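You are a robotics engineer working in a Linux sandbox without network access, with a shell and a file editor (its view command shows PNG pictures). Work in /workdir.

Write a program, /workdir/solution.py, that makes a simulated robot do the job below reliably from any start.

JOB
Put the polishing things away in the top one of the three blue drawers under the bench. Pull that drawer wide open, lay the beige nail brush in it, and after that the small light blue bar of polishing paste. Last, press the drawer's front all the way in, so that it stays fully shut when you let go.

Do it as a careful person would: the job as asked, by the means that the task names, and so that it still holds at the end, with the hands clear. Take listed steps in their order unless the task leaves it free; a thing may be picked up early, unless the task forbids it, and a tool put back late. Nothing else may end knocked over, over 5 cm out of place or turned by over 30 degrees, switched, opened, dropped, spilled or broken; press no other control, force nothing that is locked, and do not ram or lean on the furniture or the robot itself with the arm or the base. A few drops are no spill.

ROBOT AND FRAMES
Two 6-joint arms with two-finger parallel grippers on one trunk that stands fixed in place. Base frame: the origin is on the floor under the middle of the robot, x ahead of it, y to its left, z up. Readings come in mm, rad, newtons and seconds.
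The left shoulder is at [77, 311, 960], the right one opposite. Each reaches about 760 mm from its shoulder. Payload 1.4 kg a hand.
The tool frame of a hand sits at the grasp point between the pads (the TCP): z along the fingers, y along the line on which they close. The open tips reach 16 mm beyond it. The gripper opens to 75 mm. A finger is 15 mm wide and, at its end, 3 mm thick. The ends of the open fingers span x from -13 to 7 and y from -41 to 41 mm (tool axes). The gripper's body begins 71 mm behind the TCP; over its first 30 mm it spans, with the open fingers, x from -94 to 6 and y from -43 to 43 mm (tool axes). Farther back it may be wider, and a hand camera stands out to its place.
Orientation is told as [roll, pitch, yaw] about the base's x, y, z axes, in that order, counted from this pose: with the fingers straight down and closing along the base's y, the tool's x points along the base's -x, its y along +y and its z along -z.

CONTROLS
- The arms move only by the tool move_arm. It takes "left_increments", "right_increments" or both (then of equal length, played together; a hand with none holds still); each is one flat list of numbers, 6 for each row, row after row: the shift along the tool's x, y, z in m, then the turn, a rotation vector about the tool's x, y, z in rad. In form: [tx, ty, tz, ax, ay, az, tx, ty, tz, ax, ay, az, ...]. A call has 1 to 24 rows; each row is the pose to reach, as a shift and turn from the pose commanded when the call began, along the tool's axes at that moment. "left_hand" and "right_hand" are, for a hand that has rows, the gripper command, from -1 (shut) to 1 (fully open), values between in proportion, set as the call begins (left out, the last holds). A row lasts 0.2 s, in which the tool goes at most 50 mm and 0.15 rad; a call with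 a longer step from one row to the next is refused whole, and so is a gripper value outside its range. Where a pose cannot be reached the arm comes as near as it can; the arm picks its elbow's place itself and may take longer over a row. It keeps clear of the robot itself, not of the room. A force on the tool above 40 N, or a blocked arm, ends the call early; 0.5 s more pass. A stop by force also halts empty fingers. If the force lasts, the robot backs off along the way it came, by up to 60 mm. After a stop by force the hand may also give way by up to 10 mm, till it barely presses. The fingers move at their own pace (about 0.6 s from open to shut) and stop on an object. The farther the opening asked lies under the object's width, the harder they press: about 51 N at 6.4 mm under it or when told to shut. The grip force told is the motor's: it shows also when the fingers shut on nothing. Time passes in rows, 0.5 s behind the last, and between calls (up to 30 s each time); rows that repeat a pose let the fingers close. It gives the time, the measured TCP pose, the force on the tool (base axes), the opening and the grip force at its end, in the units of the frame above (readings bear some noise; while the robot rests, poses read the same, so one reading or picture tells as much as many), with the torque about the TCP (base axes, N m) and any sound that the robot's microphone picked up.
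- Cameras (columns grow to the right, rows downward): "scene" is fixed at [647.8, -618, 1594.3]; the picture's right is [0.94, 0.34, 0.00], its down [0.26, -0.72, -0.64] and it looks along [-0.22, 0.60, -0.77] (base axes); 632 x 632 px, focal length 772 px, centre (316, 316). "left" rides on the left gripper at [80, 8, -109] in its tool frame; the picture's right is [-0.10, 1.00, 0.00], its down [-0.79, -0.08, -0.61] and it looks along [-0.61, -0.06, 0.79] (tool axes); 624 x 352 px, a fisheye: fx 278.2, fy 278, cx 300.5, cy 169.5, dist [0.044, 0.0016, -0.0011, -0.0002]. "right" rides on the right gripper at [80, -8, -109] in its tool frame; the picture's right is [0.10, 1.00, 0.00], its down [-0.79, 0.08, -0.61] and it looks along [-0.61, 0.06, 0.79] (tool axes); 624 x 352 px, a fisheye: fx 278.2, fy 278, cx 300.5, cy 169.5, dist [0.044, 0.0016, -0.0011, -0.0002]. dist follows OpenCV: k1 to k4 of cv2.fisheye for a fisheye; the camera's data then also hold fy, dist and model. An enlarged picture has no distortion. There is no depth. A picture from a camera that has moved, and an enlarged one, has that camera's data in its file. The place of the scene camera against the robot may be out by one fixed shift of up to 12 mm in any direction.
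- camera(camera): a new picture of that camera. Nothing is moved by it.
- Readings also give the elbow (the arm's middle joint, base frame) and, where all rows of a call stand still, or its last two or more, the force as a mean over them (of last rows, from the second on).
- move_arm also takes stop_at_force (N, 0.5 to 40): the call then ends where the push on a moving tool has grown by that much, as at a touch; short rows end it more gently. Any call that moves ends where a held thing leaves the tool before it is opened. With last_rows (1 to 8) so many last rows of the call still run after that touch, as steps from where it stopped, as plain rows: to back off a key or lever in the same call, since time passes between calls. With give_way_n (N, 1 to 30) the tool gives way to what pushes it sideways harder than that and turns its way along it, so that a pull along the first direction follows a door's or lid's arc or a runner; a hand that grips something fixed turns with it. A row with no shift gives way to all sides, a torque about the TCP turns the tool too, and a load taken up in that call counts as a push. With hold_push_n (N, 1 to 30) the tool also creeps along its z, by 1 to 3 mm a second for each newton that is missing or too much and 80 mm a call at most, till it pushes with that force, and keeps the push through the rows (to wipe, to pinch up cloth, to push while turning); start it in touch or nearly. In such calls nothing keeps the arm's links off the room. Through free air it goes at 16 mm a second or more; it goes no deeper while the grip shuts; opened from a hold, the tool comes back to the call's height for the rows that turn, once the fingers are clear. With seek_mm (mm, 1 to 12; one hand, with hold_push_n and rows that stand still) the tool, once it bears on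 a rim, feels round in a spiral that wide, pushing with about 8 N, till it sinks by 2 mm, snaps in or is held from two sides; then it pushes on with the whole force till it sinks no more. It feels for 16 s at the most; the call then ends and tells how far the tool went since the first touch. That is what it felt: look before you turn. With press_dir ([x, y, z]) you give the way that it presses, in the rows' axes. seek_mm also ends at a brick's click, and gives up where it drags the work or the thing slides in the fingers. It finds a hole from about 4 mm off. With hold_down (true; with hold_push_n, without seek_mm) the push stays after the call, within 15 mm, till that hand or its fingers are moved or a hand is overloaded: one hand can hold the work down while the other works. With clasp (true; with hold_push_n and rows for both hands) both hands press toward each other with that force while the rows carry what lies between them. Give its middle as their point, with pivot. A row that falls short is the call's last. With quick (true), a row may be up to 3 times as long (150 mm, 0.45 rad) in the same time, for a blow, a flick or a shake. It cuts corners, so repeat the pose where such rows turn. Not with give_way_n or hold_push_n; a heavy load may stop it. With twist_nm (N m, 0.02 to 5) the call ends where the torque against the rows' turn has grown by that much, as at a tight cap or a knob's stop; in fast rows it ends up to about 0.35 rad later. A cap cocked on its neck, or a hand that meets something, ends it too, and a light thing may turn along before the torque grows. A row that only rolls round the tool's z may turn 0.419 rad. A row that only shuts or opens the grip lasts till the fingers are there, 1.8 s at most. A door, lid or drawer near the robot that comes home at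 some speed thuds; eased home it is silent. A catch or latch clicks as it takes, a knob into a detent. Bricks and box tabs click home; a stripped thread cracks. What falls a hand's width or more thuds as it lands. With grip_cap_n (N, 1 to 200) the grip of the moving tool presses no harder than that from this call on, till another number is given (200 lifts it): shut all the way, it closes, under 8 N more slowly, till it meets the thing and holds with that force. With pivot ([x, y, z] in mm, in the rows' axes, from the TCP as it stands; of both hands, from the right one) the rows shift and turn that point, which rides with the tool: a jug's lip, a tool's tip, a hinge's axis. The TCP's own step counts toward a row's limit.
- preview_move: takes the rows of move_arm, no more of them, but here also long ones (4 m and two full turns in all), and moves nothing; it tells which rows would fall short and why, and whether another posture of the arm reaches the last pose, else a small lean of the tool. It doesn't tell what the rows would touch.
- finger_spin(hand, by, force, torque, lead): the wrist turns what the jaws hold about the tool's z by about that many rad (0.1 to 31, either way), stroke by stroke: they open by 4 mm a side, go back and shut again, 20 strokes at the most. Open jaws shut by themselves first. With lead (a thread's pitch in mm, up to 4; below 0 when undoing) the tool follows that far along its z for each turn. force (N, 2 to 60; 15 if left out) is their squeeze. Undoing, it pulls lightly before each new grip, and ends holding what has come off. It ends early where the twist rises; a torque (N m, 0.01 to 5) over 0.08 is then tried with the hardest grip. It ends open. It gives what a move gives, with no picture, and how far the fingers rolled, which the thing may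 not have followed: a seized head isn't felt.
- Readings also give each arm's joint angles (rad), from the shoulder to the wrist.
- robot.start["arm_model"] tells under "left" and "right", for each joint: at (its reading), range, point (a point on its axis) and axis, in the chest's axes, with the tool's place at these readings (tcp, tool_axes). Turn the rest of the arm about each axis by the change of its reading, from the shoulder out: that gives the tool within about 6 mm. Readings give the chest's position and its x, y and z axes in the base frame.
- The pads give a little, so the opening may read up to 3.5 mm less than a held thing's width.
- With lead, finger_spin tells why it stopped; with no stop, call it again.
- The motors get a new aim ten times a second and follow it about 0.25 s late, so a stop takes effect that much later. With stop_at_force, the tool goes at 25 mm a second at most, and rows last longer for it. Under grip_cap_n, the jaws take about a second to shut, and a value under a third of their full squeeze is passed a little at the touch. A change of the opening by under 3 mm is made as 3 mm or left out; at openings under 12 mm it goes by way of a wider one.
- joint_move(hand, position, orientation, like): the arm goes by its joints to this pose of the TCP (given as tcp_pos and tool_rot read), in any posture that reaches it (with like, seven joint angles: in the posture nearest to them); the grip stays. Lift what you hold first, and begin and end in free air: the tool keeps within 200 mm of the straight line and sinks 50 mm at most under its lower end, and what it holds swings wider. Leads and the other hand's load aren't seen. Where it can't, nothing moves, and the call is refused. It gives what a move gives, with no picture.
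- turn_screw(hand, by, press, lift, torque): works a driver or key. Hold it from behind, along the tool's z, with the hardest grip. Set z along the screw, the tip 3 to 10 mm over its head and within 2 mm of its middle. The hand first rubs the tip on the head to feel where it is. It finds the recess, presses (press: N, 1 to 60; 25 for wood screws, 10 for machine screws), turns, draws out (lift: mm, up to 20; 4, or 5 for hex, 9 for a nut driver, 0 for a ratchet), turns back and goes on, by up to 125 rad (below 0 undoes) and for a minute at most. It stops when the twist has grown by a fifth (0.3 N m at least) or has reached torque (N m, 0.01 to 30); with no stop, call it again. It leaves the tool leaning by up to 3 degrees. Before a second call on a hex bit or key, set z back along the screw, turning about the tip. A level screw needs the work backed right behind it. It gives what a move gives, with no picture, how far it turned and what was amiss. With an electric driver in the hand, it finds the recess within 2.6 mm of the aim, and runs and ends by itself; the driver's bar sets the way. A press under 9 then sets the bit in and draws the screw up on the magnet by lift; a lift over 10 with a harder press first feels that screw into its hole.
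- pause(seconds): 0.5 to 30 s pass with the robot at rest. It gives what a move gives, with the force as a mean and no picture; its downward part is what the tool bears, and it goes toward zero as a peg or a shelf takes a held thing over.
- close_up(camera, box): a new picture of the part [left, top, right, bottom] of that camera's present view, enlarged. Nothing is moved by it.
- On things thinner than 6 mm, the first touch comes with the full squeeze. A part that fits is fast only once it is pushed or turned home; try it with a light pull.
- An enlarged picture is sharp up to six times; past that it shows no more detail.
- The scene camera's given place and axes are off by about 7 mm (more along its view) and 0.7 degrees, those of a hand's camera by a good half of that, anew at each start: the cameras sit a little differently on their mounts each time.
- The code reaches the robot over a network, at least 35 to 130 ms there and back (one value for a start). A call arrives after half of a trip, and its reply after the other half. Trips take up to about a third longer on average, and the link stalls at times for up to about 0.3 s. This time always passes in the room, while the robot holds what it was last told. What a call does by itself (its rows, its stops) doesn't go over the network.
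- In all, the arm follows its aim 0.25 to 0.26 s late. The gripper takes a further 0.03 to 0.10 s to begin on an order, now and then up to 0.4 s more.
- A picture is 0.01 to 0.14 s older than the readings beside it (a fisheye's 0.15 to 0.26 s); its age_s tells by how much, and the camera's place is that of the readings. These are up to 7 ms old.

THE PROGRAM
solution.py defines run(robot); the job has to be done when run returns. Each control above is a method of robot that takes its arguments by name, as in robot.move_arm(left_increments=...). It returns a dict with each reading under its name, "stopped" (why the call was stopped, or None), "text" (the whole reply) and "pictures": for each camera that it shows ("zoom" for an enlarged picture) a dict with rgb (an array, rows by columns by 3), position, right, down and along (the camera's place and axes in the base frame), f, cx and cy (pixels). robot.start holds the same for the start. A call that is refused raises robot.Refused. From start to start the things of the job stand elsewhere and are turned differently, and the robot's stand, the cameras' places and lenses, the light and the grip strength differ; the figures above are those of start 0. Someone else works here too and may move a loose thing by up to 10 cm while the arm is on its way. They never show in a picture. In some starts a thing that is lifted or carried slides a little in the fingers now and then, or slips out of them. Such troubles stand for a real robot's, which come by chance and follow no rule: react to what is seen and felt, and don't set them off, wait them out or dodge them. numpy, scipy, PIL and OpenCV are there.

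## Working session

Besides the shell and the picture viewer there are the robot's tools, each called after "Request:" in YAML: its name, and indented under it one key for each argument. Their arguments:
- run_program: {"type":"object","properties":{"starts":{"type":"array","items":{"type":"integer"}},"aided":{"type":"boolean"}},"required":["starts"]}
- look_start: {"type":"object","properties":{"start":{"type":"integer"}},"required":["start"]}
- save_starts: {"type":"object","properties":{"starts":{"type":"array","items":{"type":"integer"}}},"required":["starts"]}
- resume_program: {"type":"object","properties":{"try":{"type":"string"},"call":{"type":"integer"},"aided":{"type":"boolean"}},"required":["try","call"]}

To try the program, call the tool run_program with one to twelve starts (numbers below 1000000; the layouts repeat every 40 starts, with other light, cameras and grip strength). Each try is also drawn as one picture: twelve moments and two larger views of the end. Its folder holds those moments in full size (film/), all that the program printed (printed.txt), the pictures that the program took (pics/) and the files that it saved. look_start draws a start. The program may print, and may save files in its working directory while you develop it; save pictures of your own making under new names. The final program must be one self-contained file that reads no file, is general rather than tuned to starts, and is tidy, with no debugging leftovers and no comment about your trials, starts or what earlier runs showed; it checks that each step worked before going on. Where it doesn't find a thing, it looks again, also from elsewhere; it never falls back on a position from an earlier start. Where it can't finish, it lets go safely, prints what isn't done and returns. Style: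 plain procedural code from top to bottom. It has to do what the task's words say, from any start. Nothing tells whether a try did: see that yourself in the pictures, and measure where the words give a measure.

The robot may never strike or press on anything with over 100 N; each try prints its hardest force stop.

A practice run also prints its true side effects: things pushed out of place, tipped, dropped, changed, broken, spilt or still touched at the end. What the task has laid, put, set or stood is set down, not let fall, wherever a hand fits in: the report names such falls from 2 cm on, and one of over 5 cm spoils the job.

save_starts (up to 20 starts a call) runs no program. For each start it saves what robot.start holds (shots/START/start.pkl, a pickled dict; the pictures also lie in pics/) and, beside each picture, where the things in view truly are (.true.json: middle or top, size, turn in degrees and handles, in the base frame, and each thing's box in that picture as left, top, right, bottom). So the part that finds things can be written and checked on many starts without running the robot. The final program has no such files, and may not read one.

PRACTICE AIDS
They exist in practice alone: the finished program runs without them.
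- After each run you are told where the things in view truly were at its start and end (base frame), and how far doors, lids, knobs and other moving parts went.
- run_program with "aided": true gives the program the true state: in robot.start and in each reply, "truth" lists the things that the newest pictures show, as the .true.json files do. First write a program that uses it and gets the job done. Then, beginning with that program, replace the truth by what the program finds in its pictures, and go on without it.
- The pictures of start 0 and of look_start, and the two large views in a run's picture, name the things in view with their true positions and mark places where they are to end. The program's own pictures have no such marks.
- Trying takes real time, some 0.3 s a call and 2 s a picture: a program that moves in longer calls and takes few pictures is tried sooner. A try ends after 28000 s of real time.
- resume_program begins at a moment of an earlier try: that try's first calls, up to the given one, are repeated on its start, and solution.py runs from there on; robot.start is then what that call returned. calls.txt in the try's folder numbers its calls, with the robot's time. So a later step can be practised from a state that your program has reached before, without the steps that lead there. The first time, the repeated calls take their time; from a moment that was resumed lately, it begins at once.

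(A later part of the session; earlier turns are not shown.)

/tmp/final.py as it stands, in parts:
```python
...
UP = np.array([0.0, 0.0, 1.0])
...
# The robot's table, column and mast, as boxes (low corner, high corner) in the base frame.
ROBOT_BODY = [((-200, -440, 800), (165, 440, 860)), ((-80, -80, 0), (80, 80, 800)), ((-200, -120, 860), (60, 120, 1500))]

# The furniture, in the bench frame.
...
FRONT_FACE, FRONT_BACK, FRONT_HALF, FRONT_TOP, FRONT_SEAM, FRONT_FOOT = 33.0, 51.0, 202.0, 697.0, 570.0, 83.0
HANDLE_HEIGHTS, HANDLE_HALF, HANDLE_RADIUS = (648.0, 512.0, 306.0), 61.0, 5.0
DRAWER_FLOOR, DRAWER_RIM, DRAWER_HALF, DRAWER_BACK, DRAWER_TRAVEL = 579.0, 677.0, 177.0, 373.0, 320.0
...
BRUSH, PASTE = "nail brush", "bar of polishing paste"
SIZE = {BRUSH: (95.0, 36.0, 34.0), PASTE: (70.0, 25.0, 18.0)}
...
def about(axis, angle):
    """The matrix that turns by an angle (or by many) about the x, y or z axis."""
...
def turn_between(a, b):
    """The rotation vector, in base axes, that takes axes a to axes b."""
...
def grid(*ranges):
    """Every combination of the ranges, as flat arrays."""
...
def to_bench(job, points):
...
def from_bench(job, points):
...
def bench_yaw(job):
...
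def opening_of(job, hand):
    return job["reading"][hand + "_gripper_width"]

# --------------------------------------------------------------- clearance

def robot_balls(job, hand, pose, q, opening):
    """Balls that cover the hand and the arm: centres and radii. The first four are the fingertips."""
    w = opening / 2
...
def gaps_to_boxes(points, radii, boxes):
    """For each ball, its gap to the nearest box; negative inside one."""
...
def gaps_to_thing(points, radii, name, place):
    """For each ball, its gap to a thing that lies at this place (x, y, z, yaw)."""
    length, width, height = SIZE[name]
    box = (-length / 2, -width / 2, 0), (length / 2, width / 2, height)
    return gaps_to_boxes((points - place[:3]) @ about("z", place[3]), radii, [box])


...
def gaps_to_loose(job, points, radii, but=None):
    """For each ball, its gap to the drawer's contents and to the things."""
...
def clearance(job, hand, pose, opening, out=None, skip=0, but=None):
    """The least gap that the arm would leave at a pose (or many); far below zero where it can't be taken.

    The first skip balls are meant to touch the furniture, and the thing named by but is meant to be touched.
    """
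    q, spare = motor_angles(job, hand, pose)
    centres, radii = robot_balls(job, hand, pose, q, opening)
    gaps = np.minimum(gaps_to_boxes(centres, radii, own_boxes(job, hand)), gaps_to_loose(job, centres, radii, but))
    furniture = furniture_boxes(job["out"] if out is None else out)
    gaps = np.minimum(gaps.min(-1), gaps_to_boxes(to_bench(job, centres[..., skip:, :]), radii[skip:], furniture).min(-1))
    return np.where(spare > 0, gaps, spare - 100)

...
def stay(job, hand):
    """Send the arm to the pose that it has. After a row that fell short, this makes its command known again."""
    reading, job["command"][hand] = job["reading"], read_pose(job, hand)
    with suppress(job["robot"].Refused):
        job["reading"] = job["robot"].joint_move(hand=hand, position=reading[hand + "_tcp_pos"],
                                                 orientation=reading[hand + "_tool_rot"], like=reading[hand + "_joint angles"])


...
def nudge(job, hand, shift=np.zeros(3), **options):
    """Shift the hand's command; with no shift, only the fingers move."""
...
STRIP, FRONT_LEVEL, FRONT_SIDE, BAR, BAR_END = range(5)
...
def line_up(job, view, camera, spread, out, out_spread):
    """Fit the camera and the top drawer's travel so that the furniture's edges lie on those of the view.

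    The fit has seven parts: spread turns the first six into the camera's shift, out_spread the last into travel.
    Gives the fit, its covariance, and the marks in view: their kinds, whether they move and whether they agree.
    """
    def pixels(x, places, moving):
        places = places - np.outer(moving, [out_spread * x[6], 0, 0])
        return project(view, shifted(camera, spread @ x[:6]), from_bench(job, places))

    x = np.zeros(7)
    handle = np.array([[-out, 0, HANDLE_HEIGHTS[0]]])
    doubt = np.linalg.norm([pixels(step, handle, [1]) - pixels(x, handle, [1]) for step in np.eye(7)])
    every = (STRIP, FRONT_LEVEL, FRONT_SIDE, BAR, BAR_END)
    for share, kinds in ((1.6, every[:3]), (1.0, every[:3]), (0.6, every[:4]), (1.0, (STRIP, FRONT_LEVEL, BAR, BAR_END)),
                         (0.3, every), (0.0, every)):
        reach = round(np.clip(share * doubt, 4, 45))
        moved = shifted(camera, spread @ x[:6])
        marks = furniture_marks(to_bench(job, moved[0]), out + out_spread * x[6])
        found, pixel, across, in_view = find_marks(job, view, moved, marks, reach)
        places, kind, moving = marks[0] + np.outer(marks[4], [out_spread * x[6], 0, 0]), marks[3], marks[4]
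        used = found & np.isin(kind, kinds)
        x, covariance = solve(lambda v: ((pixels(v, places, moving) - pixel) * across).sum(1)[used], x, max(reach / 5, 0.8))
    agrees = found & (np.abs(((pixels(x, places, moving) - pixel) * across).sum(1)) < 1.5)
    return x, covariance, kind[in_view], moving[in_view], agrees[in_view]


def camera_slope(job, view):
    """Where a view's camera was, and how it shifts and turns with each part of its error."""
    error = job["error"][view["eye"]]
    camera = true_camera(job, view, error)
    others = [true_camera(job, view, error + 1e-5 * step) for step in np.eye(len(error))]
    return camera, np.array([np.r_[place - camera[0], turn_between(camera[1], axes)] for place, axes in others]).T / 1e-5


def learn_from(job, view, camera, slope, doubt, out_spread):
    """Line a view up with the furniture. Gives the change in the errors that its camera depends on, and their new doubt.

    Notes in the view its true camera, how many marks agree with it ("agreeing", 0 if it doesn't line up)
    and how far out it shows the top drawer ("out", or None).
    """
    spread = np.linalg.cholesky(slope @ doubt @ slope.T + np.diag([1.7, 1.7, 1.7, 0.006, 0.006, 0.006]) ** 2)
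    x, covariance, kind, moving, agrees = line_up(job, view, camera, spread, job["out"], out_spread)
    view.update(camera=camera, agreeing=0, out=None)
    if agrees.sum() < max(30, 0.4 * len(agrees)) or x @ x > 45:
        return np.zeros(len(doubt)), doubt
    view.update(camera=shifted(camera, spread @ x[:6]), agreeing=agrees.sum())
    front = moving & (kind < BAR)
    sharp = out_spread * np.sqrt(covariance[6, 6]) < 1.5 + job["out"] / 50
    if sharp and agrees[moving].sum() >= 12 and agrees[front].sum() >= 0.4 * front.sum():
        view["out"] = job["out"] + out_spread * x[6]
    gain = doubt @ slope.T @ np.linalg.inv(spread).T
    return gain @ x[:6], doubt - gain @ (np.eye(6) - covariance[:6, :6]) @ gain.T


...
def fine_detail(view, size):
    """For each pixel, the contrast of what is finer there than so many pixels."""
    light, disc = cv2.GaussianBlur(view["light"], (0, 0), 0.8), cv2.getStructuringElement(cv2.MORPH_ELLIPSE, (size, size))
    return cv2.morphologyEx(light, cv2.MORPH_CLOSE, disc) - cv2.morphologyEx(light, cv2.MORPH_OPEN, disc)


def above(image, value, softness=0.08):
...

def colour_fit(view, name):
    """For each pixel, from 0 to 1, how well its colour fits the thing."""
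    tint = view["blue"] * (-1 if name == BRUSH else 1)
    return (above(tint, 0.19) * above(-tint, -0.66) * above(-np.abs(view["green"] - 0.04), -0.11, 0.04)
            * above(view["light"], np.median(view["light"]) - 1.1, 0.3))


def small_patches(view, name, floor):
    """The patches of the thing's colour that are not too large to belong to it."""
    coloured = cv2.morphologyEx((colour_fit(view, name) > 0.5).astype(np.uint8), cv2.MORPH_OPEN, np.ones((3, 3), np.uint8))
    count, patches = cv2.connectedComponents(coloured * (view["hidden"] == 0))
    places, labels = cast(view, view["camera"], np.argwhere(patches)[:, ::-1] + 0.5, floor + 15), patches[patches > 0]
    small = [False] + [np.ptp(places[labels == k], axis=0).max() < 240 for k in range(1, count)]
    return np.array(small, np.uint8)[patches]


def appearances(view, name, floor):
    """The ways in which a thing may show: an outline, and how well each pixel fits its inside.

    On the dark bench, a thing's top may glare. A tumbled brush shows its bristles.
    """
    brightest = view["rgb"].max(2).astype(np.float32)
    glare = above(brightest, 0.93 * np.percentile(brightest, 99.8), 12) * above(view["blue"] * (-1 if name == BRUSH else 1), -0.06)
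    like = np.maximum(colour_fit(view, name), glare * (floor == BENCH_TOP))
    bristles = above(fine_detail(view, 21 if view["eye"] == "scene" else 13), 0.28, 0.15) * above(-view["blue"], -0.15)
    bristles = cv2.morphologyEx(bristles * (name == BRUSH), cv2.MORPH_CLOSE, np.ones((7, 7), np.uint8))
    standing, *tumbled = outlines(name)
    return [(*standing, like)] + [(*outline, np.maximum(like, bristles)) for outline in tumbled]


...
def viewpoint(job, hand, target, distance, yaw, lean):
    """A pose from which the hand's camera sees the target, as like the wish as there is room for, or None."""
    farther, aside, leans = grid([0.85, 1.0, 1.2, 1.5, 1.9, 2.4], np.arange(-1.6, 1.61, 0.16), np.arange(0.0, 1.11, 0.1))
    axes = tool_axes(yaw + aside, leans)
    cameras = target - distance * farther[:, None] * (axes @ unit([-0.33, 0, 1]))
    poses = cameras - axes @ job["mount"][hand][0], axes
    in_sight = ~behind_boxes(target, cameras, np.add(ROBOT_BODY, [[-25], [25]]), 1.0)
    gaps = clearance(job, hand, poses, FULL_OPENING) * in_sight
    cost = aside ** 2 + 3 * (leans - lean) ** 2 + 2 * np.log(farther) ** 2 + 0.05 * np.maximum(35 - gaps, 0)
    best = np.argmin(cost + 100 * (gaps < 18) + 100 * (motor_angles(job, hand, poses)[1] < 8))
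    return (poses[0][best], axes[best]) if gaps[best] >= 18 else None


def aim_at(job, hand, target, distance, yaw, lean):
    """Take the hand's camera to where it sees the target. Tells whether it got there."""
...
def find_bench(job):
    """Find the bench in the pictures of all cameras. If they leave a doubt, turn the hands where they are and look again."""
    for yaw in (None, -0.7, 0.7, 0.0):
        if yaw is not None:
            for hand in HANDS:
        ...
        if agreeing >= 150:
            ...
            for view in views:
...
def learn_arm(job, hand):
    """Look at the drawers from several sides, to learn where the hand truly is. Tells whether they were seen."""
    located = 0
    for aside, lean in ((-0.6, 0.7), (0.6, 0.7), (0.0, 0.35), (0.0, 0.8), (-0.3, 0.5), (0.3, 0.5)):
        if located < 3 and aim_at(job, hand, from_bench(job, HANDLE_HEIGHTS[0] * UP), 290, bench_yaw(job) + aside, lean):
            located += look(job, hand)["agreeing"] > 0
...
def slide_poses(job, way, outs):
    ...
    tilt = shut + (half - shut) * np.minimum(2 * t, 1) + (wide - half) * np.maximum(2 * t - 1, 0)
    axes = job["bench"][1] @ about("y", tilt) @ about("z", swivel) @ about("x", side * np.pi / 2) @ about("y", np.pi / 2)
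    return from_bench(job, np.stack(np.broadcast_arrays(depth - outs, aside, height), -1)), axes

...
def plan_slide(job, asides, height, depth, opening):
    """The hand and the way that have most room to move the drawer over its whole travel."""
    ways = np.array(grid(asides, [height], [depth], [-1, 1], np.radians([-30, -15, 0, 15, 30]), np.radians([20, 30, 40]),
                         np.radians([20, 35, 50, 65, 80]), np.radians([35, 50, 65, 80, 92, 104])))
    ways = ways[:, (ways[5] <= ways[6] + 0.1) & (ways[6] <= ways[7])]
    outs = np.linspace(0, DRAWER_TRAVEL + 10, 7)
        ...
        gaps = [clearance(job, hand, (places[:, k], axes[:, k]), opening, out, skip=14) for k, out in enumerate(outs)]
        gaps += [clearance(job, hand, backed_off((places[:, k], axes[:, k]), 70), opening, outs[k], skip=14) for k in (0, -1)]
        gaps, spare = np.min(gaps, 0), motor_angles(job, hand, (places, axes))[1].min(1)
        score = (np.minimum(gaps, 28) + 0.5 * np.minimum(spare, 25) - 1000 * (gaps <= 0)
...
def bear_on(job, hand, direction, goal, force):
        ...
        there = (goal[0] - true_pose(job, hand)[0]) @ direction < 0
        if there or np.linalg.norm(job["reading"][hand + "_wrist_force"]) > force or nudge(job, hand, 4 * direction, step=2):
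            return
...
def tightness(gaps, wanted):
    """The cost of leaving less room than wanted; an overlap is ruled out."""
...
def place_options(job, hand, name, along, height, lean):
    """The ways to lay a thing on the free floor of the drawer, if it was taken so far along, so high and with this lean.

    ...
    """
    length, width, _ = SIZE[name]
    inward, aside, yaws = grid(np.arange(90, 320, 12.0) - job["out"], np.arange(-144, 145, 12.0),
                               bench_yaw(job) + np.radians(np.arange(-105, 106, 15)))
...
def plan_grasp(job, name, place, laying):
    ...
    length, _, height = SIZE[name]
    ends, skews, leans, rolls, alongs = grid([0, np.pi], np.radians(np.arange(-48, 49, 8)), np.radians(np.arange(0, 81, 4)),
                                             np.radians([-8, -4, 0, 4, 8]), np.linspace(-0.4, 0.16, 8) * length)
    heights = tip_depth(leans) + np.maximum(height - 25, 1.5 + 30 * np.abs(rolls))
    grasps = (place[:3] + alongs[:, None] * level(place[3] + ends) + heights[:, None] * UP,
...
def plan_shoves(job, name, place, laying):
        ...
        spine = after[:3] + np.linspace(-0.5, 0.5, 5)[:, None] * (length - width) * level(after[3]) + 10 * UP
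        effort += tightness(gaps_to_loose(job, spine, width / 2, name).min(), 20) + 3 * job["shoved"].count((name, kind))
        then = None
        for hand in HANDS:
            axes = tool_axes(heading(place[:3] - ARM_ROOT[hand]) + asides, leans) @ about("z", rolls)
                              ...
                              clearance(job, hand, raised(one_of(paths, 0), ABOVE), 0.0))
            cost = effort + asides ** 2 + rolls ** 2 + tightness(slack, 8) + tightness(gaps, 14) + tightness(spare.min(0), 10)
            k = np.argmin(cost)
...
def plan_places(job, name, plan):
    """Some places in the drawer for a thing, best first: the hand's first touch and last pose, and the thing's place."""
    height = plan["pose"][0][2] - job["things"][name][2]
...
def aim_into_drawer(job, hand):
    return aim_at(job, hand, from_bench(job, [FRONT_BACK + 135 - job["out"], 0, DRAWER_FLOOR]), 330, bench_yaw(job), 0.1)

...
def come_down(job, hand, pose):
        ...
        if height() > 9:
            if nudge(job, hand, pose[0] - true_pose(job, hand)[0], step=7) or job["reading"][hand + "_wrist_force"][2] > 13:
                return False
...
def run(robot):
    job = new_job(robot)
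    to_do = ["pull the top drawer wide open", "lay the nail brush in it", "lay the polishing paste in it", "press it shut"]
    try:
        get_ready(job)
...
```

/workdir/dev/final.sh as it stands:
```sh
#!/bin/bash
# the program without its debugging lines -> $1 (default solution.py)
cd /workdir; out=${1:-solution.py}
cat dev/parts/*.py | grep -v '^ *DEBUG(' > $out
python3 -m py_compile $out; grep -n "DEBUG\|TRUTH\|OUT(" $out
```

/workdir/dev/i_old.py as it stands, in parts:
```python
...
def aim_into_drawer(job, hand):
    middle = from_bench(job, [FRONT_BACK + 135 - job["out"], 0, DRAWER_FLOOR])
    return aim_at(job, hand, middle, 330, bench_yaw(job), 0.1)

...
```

```bash
cd /workdir; cp -r dev/parts /tmp/parts_before_tidy; python3 - <<'E'
def sub(f,*pairs):
    p='dev/parts/'+f;s=open(p).read()
    for a,b in pairs:
        assert s.count(a)==1,(f,a,s.count(a));s=s.replace(a,b)
    open(p,'w').write(s)
sub('a_head.py',('''((-80, -80, 0), (80, 80, 800)), ((-200, -120, 860)''','''((-80, -80, 0), (80, 80, 800)),
              ((-200, -120, 860)'''))
sub('c_clear.py',('''    gaps = np.minimum(gaps.min(-1), gaps_to_boxes(to_bench(job, centres[..., skip:, :]), radii[skip:], furniture).min(-1))
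    return np.where(spare > 0, gaps, spare - 100)''','''    to_furniture = gaps_to_boxes(to_bench(job, centres[..., skip:, :]), radii[skip:], furniture)
    return np.where(spare > 0, np.minimum(gaps.min(-1), to_furniture.min(-1)), spare - 100)
'''.rstrip('\n')))
sub('d_motion.py',('''orientation=reading[hand + "_tool_rot"], like=''','''orientation=reading[hand + "_tool_rot"],
                                                 like='''))
sub('e_vision.py',('''    for share, kinds in ((1.6, every[:3]), (1.0, every[:3]), (0.6, every[:4]), (1.0, (STRIP, FRONT_LEVEL, BAR, BAR_END)),
                         (0.3, every), (0.0, every)):''','''    for share, kinds in ((1.6, every[:3]), (1.0, every[:3]), (0.6, every[:4]),
                         (1.0, (STRIP, FRONT_LEVEL, BAR, BAR_END)), (0.3, every), (0.0, every)):'''),
('''.sum(1)[used], x, max(reach / 5, 0.8))''','''.sum(1)[used], x,
                              max(reach / 5, 0.8))'''),
('''    return camera, np.array([np.r_[place - camera[0], turn_between(camera[1], axes)] for place, axes in others]).T / 1e-5''',
'''    changes = [np.r_[place - camera[0], turn_between(camera[1], axes)] for place, axes in others]
    return camera, np.array(changes).T / 1e-5'''),
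('''Gives the change in the errors that its camera depends on, and their new doubt.''','''Gives the change in its camera's errors, and their new doubt.'''))
sub('f_things.py',('''    light, disc = cv2.GaussianBlur(view["light"], (0, 0), 0.8), cv2.getStructuringElement(cv2.MORPH_ELLIPSE, (size, size))''',
'''    light = cv2.GaussianBlur(view["light"], (0, 0), 0.8)
    disc = cv2.getStructuringElement(cv2.MORPH_ELLIPSE, (size, size))'''),
('''    coloured = cv2.morphologyEx((colour_fit(view, name) > 0.5).astype(np.uint8), cv2.MORPH_OPEN, np.ones((3, 3), np.uint8))''',
'''    coloured = (colour_fit(view, name) > 0.5).astype(np.uint8)
    coloured = cv2.morphologyEx(coloured, cv2.MORPH_OPEN, np.ones((3, 3), np.uint8))'''),
('''def colour_fit(view, name):
    """For each pixel, from 0 to 1, how well its colour fits the thing."""
    tint = view["blue"] * (-1 if name == BRUSH else 1)
''','''def tint_toward(view, name):
    """For each pixel, how far it is from grey toward the thing's colour: beige or blue."""
    return -view["blue"] if name == BRUSH else view["blue"]


def colour_fit(view, name):
    """For each pixel, from 0 to 1, how well its colour fits the thing."""
    tint = tint_toward(view, name)
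'''),
('''above(view["blue"] * (-1 if name == BRUSH else 1), -0.06)''','''above(tint_toward(view, name), -0.06)'''))
sub('g_drawer.py',('''np.arange(-1.6, 1.61, 0.16), np.arange(0.0, 1.11, 0.1))''','''np.arange(-1.6, 1.61, 0.16),
                                 np.arange(0.0, 1.11, 0.1))'''),
('''If they leave a doubt, turn the hands where they are and look again.''','''If they leave a doubt, turn the hands and look again.'''),
('''    located = 0
''','''    located, handle = 0, from_bench(job, HANDLE_HEIGHTS[0] * UP)
'''),('''aim_at(job, hand, from_bench(job, HANDLE_HEIGHTS[0] * UP), 290,''','''aim_at(job, hand, handle, 290,'''),
('''    axes = job["bench"][1] @ about("y", tilt) @ about("z", swivel) @ about("x", side * np.pi / 2) @ about("y", np.pi / 2)
''','''    square_on = about("x", side * np.pi / 2) @ about("y", np.pi / 2)
    axes = job["bench"][1] @ about("y", tilt) @ about("z", swivel) @ square_on
'''),
('''np.radians([-30, -15, 0, 15, 30]), np.radians([20, 30, 40]),
                         np.radians([20, 35, 50, 65, 80]), np.radians([35, 50, 65, 80, 92, 104])))''',
'''np.radians([-30, -15, 0, 15, 30]),
                         np.radians([20, 30, 40]), np.radians([20, 35, 50, 65, 80]),
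                         np.radians([35, 50, 65, 80, 92, 104])))'''),
('''outs[k], skip=14) for k in (0, -1)]''','''outs[k], skip=14)
                 for k in (0, -1)]'''),
('''        if there or np.linalg.norm(job["reading"][hand + "_wrist_force"]) > force or nudge(job, hand, 4 * direction, step=2):''',
'''        if there or np.linalg.norm(force_on(job, hand)) > force or nudge(job, hand, 4 * direction, step=2):'''))
sub('b_kin.py',('''    return job["reading"][hand + "_gripper_width"]
''','''    return job["reading"][hand + "_gripper_width"]


def force_on(job, hand):
    return job["reading"][hand + "_wrist_force"]
'''))
sub('h_plan.py',('''The ways to lay a thing on the free floor of the drawer, if it was taken so far along, so high and with this lean.''',
'''The ways to lay a thing on the drawer's free floor, if it was taken so far along, so high and with this lean.'''),
('''    ends, skews, leans, rolls, alongs = grid([0, np.pi], np.radians(np.arange(-48, 49, 8)), np.radians(np.arange(0, 81, 4)),
                                             np.radians([-8, -4, 0, 4, 8]), np.linspace(-0.4, 0.16, 8) * length)''',
'''    ends, skews, leans, rolls, alongs = grid([0, np.pi], np.radians(np.arange(-48, 49, 8)),
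                                             np.radians(np.arange(0, 81, 4)), np.radians([-8, -4, 0, 4, 8]),
                                             np.linspace(-0.4, 0.16, 8) * length)'''),
('''        effort += tightness(gaps_to_loose(job, spine, width / 2, name).min(), 20) + 3 * job["shoved"].count((name, kind))
''','''        effort += tightness(gaps_to_loose(job, spine, width / 2, name).min(), 20)
        effort += 3 * job["shoved"].count((name, kind))
'''),
('''            cost = effort + asides ** 2 + rolls ** 2 + tightness(slack, 8) + tightness(gaps, 14) + tightness(spare.min(0), 10)''',
'''            cost = (effort + asides ** 2 + rolls ** 2
                    + tightness(slack, 8) + tightness(gaps, 14) + tightness(spare.min(0), 10))'''),
('''Some places in the drawer for a thing, best first: the hand's first touch and last pose, and the thing's place.''','''Places in the drawer for a thing, best first: the hand's first touch and last pose, and the thing's place.'''),
('''    length, width, height = SIZE[name]
    asides, leans''','''    length, width, _ = SIZE[name]
    asides, leans'''))
sub('i_move.py',('''    return aim_at(job, hand, from_bench(job, [FRONT_BACK + 135 - job["out"], 0, DRAWER_FLOOR]), 330, bench_yaw(job), 0.1)''',
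'''    middle = from_bench(job, [FRONT_BACK + 135 - job["out"], 0, DRAWER_FLOOR])
    return aim_at(job, hand, middle, 330, bench_yaw(job), 0.1)'''),
('''or job["reading"][hand + "_wrist_force"][2] > 13:''','''or force_on(job, hand)[2] > 13:'''),
('''"lay the polishing paste in it", "press it shut"]''','''"lay the polishing paste in it",
             "press it shut"]'''))
E
for f in dev/parts/[b-i]*.py; do head -c 2 $f | od -c | head -1; done | sort | uniq -c; dev/final.sh /tmp/final.py; awk 'length>120{print FNR": "$0}' /tmp/final.py; grep -n -B3 '^# ---' /tmp/final.py | head -70
```

```text
      8 0000000  \n   #
54-    """A step that could not be done."""
55-
56-
57:# ---------------------------------------------------------------- geometry
--
133-        x = x - covariance @ (weighted @ r + x)
134-    return x, covariance
135-
136:# -------------------------------------------------------------- kinematics
--
226-def force_on(job, hand):
227-    return job["reading"][hand + "_wrist_force"]
228-
229:# --------------------------------------------------------------- clearance
--
315-    to_furniture = gaps_to_boxes(to_bench(job, centres[..., skip:, :]), radii[skip:], furniture)
316-    return np.where(spare > 0, np.minimum(gaps.min(-1), to_furniture.min(-1)), spare - 100)
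317-
318:# ------------------------------------------------------------------ motion
--
486-    for hand in HANDS:
487-        rest(job, hand)
488-
489:# ---------------------------------------------------------------- pictures
--
634-    return ((enters < leaves) & (enters > 0) & (enters < share)).any(-1)
635-
636-
637:# ---------------------------------------------------- seeing the furniture
--
844-        make_view(job, hand, robot.start["pictures"][hand])
845-    return job
846-
847:# ------------------------------------------------------- seeing the things
--
1006-    taken = cv2.dilate(taken.astype(np.uint8), np.ones((3, 3), np.uint8))
1007-    job["taken"] = np.where(seen, sample(taken, pixels, 0) > 0, job["taken"])
1008-
1009:# ------------------------------------------------------------ getting ready
--
1062-    return located > 0
1063-
1064-
1065:# --------------------------------------------------------------- the drawer
--
1202-            return
1203-    raise Trouble("the top drawer was not seen to stay fully shut")
1204-
1205:# ------------------------------------------------- planning with the things
--
1419-        cost[np.linalg.norm(places[:, :2] - places[k, :2], axis=1) < 22] = np.inf
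1420-    return [(one_of(touch, k), one_of(poses, k), places[k]) for _, k in sorted(chosen)]
1421-
1422:# -------------------------------------------------------- finding the things
--
1487-    return (seen - place)[:3] if there else None
1488-
1489-
1490:# --------------------------------------------------------- moving the things
```

```bash
cd /workdir; for f in dev/parts/[b-i]*.py; do sed -i '1i\\' $f; done; dev/final.sh; grep -c '' solution.py; grep -n -B2 '^# ---' solution.py | head -12; md5sum solution.py; cp solution.py /tmp/final_v1.py
```

```text
1682
55-
56-
57:# ---------------------------------------------------------------- geometry
--
135-
136-
137:# -------------------------------------------------------------- kinematics
--
229-
230-
231:# --------------------------------------------------------------- clearance
--
fadbf2eea212608f1aa5557b98215f1c  solution.py
```

Request:
run_program:
  starts: [20,21,22,23,24,25,26,27,28,29]

```text
start 20: the program ran to its end; ended at 359 s after 170 calls; force stops 0; side effects: none; picture: runs/024_start20/film.png
truly, at the start (base frame, mm): top drawer middle [771.0, 114.0, 612.0], slid to 0.0 (shut 0.0, open 320.0); nail brush middle [697.0, 156.0, 797.0], turned 41.0 degrees; polishing paste bar middle [575.0, 276.0, 789.0], turned -2.0 degrees; torch head middle [361.0, 746.0, 917.0], turned -65.0 degrees; alcohol torch middle [361.0, 746.0, 844.0], turned -65.0 degrees; wax stick middle [520.0, 723.0, 785.0], turned -72.0 degrees; wax spatula middle [498.0, 753.0, 790.0], turned -85.0 degrees; lower wax rim middle [363.0, 841.0, 805.0], turned 7.0 degrees; wax stick middle [533.0, 731.0, 786.0], turned -75.0 degrees; lower jaw cast middle [362.0, 846.0, 792.0], turned 7.0 degrees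; spirit lamp middle [451.0, 826.0, 802.0], turned -45.0 degrees
truly, at the end (base frame, mm): top drawer middle [771.0, 114.0, 612.0], slid to -0.0 (shut 0.0, open 320.0); polishing paste bar middle [774.0, 40.0, 588.0], turned -59.0 degrees; torch head middle [361.0, 746.0, 917.0], turned -65.0 degrees; alcohol torch middle [361.0, 746.0, 844.0], turned -65.0 degrees; lower wax rim middle [363.0, 841.0, 805.0], turned 7.0 degrees
truly, parts that move: top drawer slides from 0 (shut) to 320 (open) mm: 0 at the start, 0 to 320 on the way, -0 at the end; middle drawer slides from 0 (shut) to 320 (open) mm: 0 at the start, 0 to 0 on the way, 0 at the end; tooth box lid turns from 0 (shut) to 170 (open) degrees: -0 at the start, -0 to -0 on the way, -0 at the end; tooth box lid turns from 0 (shut) to 170 (open) degrees: -0 at the start, -0 to -0 on the way, -0 at the end; tooth box lid turns from 0 (shut) to 170 (open) degrees: -0 at the start, -0 to -0 on the way, -0 at the end; tooth box lid turns from 0 (shut) to 170 (open) degrees: -0 at the start, -0 to -0 on the way, -0 at the end; curing box door turns from 0 (shut) to 115 (open) degrees: 0 at the start, 0 to 0 on the way, 0 at the end; start button slides from 0 (shut) to 3 (open) mm: -0 at the start, -0 to -0 on the way, -0 at the end
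The nail brush and the polishing paste are in the top drawer, and it is shut.

start 21: the program ran to its end; ended at 252 s after 125 calls; force stops 0; side effects: none; picture: runs/024_start21/film.png
truly, at the start (base frame, mm): top drawer middle [771.0, 114.0, 612.0], slid to 0.0 (shut 0.0, open 320.0); nail brush middle [723.0, 96.0, 797.0], turned -132.0 degrees; polishing paste bar middle [484.0, 297.0, 789.0], turned -88.0 degrees
truly, at the end (base frame, mm): top drawer middle [771.0, 114.0, 612.0], slid to -0.0 (shut 0.0, open 320.0); nail brush middle [893.0, 150.0, 596.0], turned -144.0 degrees; polishing paste bar middle [788.0, 47.0, 588.0], turned 135.0 degrees; torch head middle [361.0, 746.0, 917.0], turned -65.0 degrees; alcohol torch middle [361.0, 746.0, 844.0], turned -65.0 degrees; lower wax rim middle [363.0, 841.0, 805.0], turned 7.0 degrees
truly, parts that move: top drawer slides from 0 (shut) to 320 (open) mm: 0 at the start, 0 to 319.8 on the way, -0 at the end; middle drawer slides from 0 (shut) to 320 (open) mm: 0 at the start, 0 to 0 on the way, 0 at the end; tooth box lid turns from 0 (shut) to 170 (open) degrees: -0 at the start, -0 to -0 on the way, -0 at the end; tooth box lid turns from 0 (shut) to 170 (open) degrees: -0 at the start, -0 to -0 on the way, -0 at the end; tooth box lid turns from 0 (shut) to 170 (open) degrees: -0 at the start, -0 to -0 on the way, -0 at the end; tooth box lid turns from 0 (shut) to 170 (open) degrees: -0 at the start, -0 to -0 on the way, -0 at the end; kitchen scale tare button slides from 0 (shut) to 2 (open) mm: -0 at the start, -0 to -0 on the way, -0 at the end; curing box door turns from 0 (shut) to 115 (open) degrees: 0 at the start, 0 to 0 on the way, 0 at the end
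The nail brush and the polishing paste are in the top drawer, and it is shut.

start 22: the program ran to its end; ended at 329 s after 186 calls; force stops 0; side effects: none; picture: runs/024_start22/film.png
truly, at the start (base frame, mm): top drawer middle [826.0, -65.0, 612.0], slid to 0.0 (shut 0.0, open 320.0); nail brush middle [731.0, 40.0, 797.0], turned 109.0 degrees; polishing paste bar middle [665.0, 197.0, 789.0], turned -23.0 degrees
truly, at the end (base frame, mm): top drawer middle [826.0, -65.0, 612.0], slid to -0.0 (shut 0.0, open 320.0); nail brush middle [766.0, -119.0, 596.0], turned 74.0 degrees; polishing paste bar middle [853.0, -121.0, 588.0], turned -61.0 degrees
truly, parts that move: top drawer slides from 0 (shut) to 320 (open) mm: 0 at the start, 0 to 312.8 on the way, -0 at the end; middle drawer slides from 0 (shut) to 320 (open) mm: 0 at the start, 0 to 0 on the way, 0 at the end; kitchen scale tare button slides from 0 (shut) to 2 (open) mm: -0 at the start, -0 to -0 on the way, -0 at the end; curing box door turns from 0 (shut) to 115 (open) degrees: 0 at the start, 0 to 0 on the way, 0 at the end; start button slides from 0 (shut) to 3 (open) mm: -0 at the start, -0 to -0 on the way, -0 at the end
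The nail brush and the polishing paste are in the top drawer, and it is shut.

start 23: the program ran to its end; ended at 294 s after 140 calls; force stops 0; side effects: none; picture: runs/024_start23/film.png
truly, at the start (base frame, mm): top drawer middle [771.0, 114.0, 612.0], slid to 0.0 (shut 0.0, open 320.0); nail brush middle [742.0, 39.0, 797.0], turned 45.0 degrees; polishing paste bar middle [463.0, 286.0, 789.0], turned -25.0 degrees
truly, at the end (base frame, mm): top drawer middle [771.0, 114.0, 612.0], slid to -0.0 (shut 0.0, open 320.0); nail brush middle [885.0, 130.0, 596.0], turned 30.0 degrees; polishing paste bar middle [801.0, 65.0, 588.0], turned -31.0 degrees; torch head middle [361.0, 746.0, 917.0], turned -65.0 degrees; alcohol torch middle [361.0, 746.0, 844.0], turned -65.0 degrees; lower wax rim middle [363.0, 841.0, 805.0], turned 7.0 degrees
truly, parts that move: top drawer slides from 0 (shut) to 320 (open) mm: 0 at the start, 0 to 320 on the way, -0 at the end; middle drawer slides from 0 (shut) to 320 (open) mm: 0 at the start, 0 to 0 on the way, 0 at the end; tooth box lid turns from 0 (shut) to 170 (open) degrees: -0 at the start, -0 to -0 on the way, -0 at the end; tooth box lid turns from 0 (shut) to 170 (open) degrees: -0 at the start, -0 to -0 on the way, -0 at the end; tooth box lid turns from 0 (shut) to 170 (open) degrees: -0 at the start, -0 to -0 on the way, -0 at the end; tooth box lid turns from 0 (shut) to 170 (open) degrees: -0 at the start, -0 to -0 on the way, -0 at the end; start button slides from 0 (shut) to 3 (open) mm: -0 at the start, -0 to -0 on the way, -0 at the end; curing box door turns from 0 (shut) to 115 (open) degrees: 0 at the start, 0 to 0 on the way, 0 at the end
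The nail brush and the polishing paste are in the top drawer, and it is shut.

start 24: the program ran to its end; ended at 232 s after 126 calls; force stops 0; side effects: none; picture: runs/024_start24/film.png
truly, at the start (base frame, mm): top drawer middle [826.0, -65.0, 612.0], slid to 0.0 (shut 0.0, open 320.0); nail brush middle [682.0, 47.0, 797.0], turned -120.0 degrees; polishing paste bar middle [703.0, 227.0, 789.0], turned 134.0 degrees
truly, at the end (base frame, mm): top drawer middle [826.0, -65.0, 612.0], slid to -0.0 (shut 0.0, open 320.0); nail brush middle [903.0, -136.0, 596.0], turned 180.0 degrees; drawer top top [860.0, -65.0, 579.0], turned -90.0 degrees; polishing paste bar middle [797.0, -113.0, 588.0], turned 105.0 degrees
truly, parts that move: top drawer slides from 0 (shut) to 320 (open) mm: 0 at the start, 0 to 313.7 on the way, -0 at the end; middle drawer slides from 0 (shut) to 320 (open) mm: 0 at the start, 0 to 0 on the way, 0 at the end
The nail brush and the polishing paste are in the top drawer, and it is shut.

start 25: the program ran to its end; ended at 338 s after 177 calls; force stops 0; side effects: none; picture: runs/024_start25/film.png
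truly, at the start (base frame, mm): top drawer middle [771.0, 114.0, 612.0], slid to 0.0 (shut 0.0, open 320.0); nail brush middle [670.0, 113.0, 797.0], turned 111.0 degrees; polishing paste bar middle [542.0, 152.0, 789.0], turned -9.0 degrees; torch head middle [361.0, 746.0, 917.0], turned -65.0 degrees; alcohol torch middle [361.0, 746.0, 844.0], turned -65.0 degrees; wax stick middle [520.0, 723.0, 785.0], turned -72.0 degrees; wax spatula middle [498.0, 753.0, 790.0], turned -85.0 degrees; wax stick middle [533.0, 731.0, 786.0], turned -75.0 degrees; lower wax rim middle [363.0, 841.0, 805.0], turned 7.0 degrees
truly, at the end (base frame, mm): top drawer middle [771.0, 114.0, 612.0], slid to -0.0 (shut 0.0, open 320.0); nail brush middle [876.0, 118.0, 596.0], turned -150.0 degrees; polishing paste bar middle [780.0, 44.0, 588.0], turned -60.0 degrees; torch head middle [361.0, 746.0, 917.0], turned -65.0 degrees; alcohol torch middle [361.0, 746.0, 844.0], turned -65.0 degrees; lower wax rim middle [363.0, 841.0, 805.0], turned 7.0 degrees
truly, parts that move: top drawer slides from 0 (shut) to 320 (open) mm: 0 at the start, 0 to 314.2 on the way, -0 at the end; middle drawer slides from 0 (shut) to 320 (open) mm: 0 at the start, 0 to 0 on the way, 0 at the end; tooth box lid turns from 0 (shut) to 170 (open) degrees: -0 at the start, -0 to -0 on the way, -0 at the end; tooth box lid turns from 0 (shut) to 170 (open) degrees: -0 at the start, -0 to -0 on the way, -0 at the end; tooth box lid turns from 0 (shut) to 170 (open) degrees: -0 at the start, -0 to -0 on the way, -0 at the end; tooth box lid turns from 0 (shut) to 170 (open) degrees: -0 at the start, -0 to -0 on the way, -0 at the end; curing box door turns from 0 (shut) to 115 (open) degrees: 0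 at the start, 0 to 0 on the way, 0 at the end; start button slides from 0 (shut) to 3 (open) mm: -0 at the start, -0 to -0 on the way, -0 at the end
The nail brush and the polishing paste are in the top drawer, and it is shut.

start 26: the program ran to its end; ended at 253 s after 143 calls; force stops 0; side effects: none; picture: runs/024_start26/film.png
truly, at the start (base frame, mm): top drawer middle [826.0, -65.0, 612.0], slid to 0.0 (shut 0.0, open 320.0); nail brush middle [707.0, -37.0, 797.0], turned -65.0 degrees; polishing paste bar middle [741.0, 176.0, 789.0], turned 118.0 degrees
truly, at the end (base frame, mm): top drawer middle [826.0, -65.0, 612.0], slid to -0.0 (shut 0.0, open 320.0); nail brush middle [798.0, -124.0, 596.0], turned -77.0 degrees; polishing paste bar middle [929.0, 4.0, 588.0], turned 179.0 degrees
truly, parts that move: top drawer slides from 0 (shut) to 320 (open) mm: 0 at the start, 0 to 313.2 on the way, -0 at the end; middle drawer slides from 0 (shut) to 320 (open) mm: 0 at the start, 0 to 0 on the way, 0 at the end; kitchen scale tare button slides from 0 (shut) to 2 (open) mm: -0 at the start, -0 to -0 on the way, -0 at the end; curing box door turns from 0 (shut) to 115 (open) degrees: 0 at the start, 0 to 0 on the way, 0 at the end; tooth box lid turns from 0 (shut) to 170 (open) degrees: -0 at the start, -0 to -0 on the way, -0 at the end
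The nail brush and the polishing paste are in the top drawer, and it is shut.

start 27: the program ran to its end; ended at 245 s after 133 calls; force stops 0; side effects: none; picture: runs/024_start27/film.png
truly, at the start (base frame, mm): top drawer middle [726.0, -65.0, 612.0], slid to 0.0 (shut 0.0, open 320.0); nail brush middle [575.0, 41.0, 797.0], turned -42.0 degrees; polishing paste bar middle [656.0, 51.0, 789.0], turned -95.0 degrees
truly, at the end (base frame, mm): top drawer middle [726.0, -65.0, 612.0], slid to -0.0 (shut 0.0, open 320.0)
truly, parts that move: top drawer slides from 0 (shut) to 320 (open) mm: 0 at the start, 0 to 310.3 on the way, -0 at the end; middle drawer slides from 0 (shut) to 320 (open) mm: 0 at the start, 0 to 0 on the way, 0 at the end; kitchen scale tare button slides from 0 (shut) to 2 (open) mm: -0 at the start, -0 to -0 on the way, -0 at the end; curing box door turns from 0 (shut) to 115 (open) degrees: 0 at the start, 0 to 0 on the way, 0 at the end; start button slides from 0 (shut) to 3 (open) mm: -0 at the start, -0 to -0 on the way, -0 at the end
The nail brush and the polishing paste are in the top drawer, and it is shut.

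start 28: the program ran to its end; ended at 261 s after 135 calls; force stops 0; side effects: none; picture: runs/024_start28/film.png
truly, at the start (base frame, mm): top drawer middle [726.0, -65.0, 612.0], slid to 0.0 (shut 0.0, open 320.0); nail brush middle [661.0, -87.0, 797.0], turned 133.0 degrees; polishing paste bar middle [571.0, 261.0, 789.0], turned -59.0 degrees
truly, at the end (base frame, mm): top drawer middle [726.0, -65.0, 612.0], slid to -0.0 (shut 0.0, open 320.0)
truly, parts that move: top drawer slides from 0 (shut) to 320 (open) mm: 0 at the start, 0 to 311.5 on the way, -0 at the end; middle drawer slides from 0 (shut) to 320 (open) mm: 0 at the start, 0 to 0 on the way, 0 at the end; kitchen scale tare button slides from 0 (shut) to 2 (open) mm: -0 at the start, -0 to -0 on the way, -0 at the end; start button slides from 0 (shut) to 3 (open) mm: -0 at the start, -0 to -0 on the way, -0 at the end; curing box door turns from 0 (shut) to 115 (open) degrees: 0 at the start, 0 to 0 on the way, 0 at the end; lathe switch turns from 0 (shut) to 44 (open) degrees: -0 at the start, -0 to -0 on the way, -0 at the end
The nail brush and the polishing paste are in the top drawer, and it is shut.

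start 29: the program ran to its end; ended at 299 s after 166 calls; force stops 0; side effects: none; picture: runs/024_start29/film.png
truly, at the start (base frame, mm): top drawer middle [665.0, 573.0, 612.0], slid to 0.0 (shut 0.0, open 320.0); nail brush middle [572.0, 598.0, 797.0], turned -93.0 degrees; polishing paste bar middle [491.0, 684.0, 789.0], turned -172.0 degrees
truly, at the end (base frame, mm): top drawer middle [665.0, 573.0, 612.0], slid to -0.0 (shut 0.0, open 320.0)
truly, parts that move: top drawer slides from 0 (shut) to 320 (open) mm: 0 at the start, 0 to 310.4 on the way, -0 at the end; middle drawer slides from 0 (shut) to 320 (open) mm: 0 at the start, 0 to 0 on the way, 0 at the end; kitchen scale tare button slides from 0 (shut) to 2 (open) mm: -0 at the start, -0 to -0 on the way, -0 at the end; curing box door turns from 0 (shut) to 115 (open) degrees: 0 at the start, 0 to 0 on the way, 0 at the end; start button slides from 0 (shut) to 3 (open) mm: -0 at the start, -0 to -0 on the way, -0 at the end; tooth box lid turns from 0 (shut) to 170 (open) degrees: -0 at the start, -0 to -0 on the way, -0 at the end
The nail brush and the polishing paste are in the top drawer, and it is shut.
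```

```bash
cd /workdir; md5sum solution.py; cat dev/check.py; python3 dev/check.py 024 20 27 28 29; for s in 20 21 22 23 24 25 26 27 28 29; do echo "$s: $(grep -ci thud runs/024_start$s/calls.txt)"; done | tr '\n' ' '; head -5 runs/024_start20/calls.txt | cut -c1-200; ls runs/024_start20
```

```text
fadbf2eea212608f1aa5557b98215f1c  solution.py
import sys,glob,cv2,numpy as np
run=sys.argv[1];tiles=[]
for s in sys.argv[2:]:
    d=f'runs/{run}_start{s}';P=sorted(glob.glob(d+'/pics/*.png'));F=sorted(glob.glob(d+'/film/*.png'))
    row=[cv2.resize(cv2.imread(P[-2]),(355,200),interpolation=cv2.INTER_AREA)]+[cv2.resize(cv2.imread(f),(200,200),interpolation=cv2.INTER_AREA) for f in F[-2:]]
    t=np.hstack(row);cv2.putText(t,s,(4,20),0,.7,(0,255,255),2);tiles.append(t)
if len(tiles)%2: tiles.append(0*tiles[0])
cv2.imwrite('pics/check.png',np.vstack([np.hstack(tiles[i:i+2]) for i in range(0,len(tiles),2)]))
20: 0 21: 0 22: 0 23: 0 24: 0 25: 0 26: 0 27: 0 28: 0 29: 0 1 0.3 s camera
2 0.5 s camera
3 0.7 s camera
4 5.8 s move_arm
5 9.4 s move_arm
calls.txt
film
film.png
pics
printed.txt
solution.py
```

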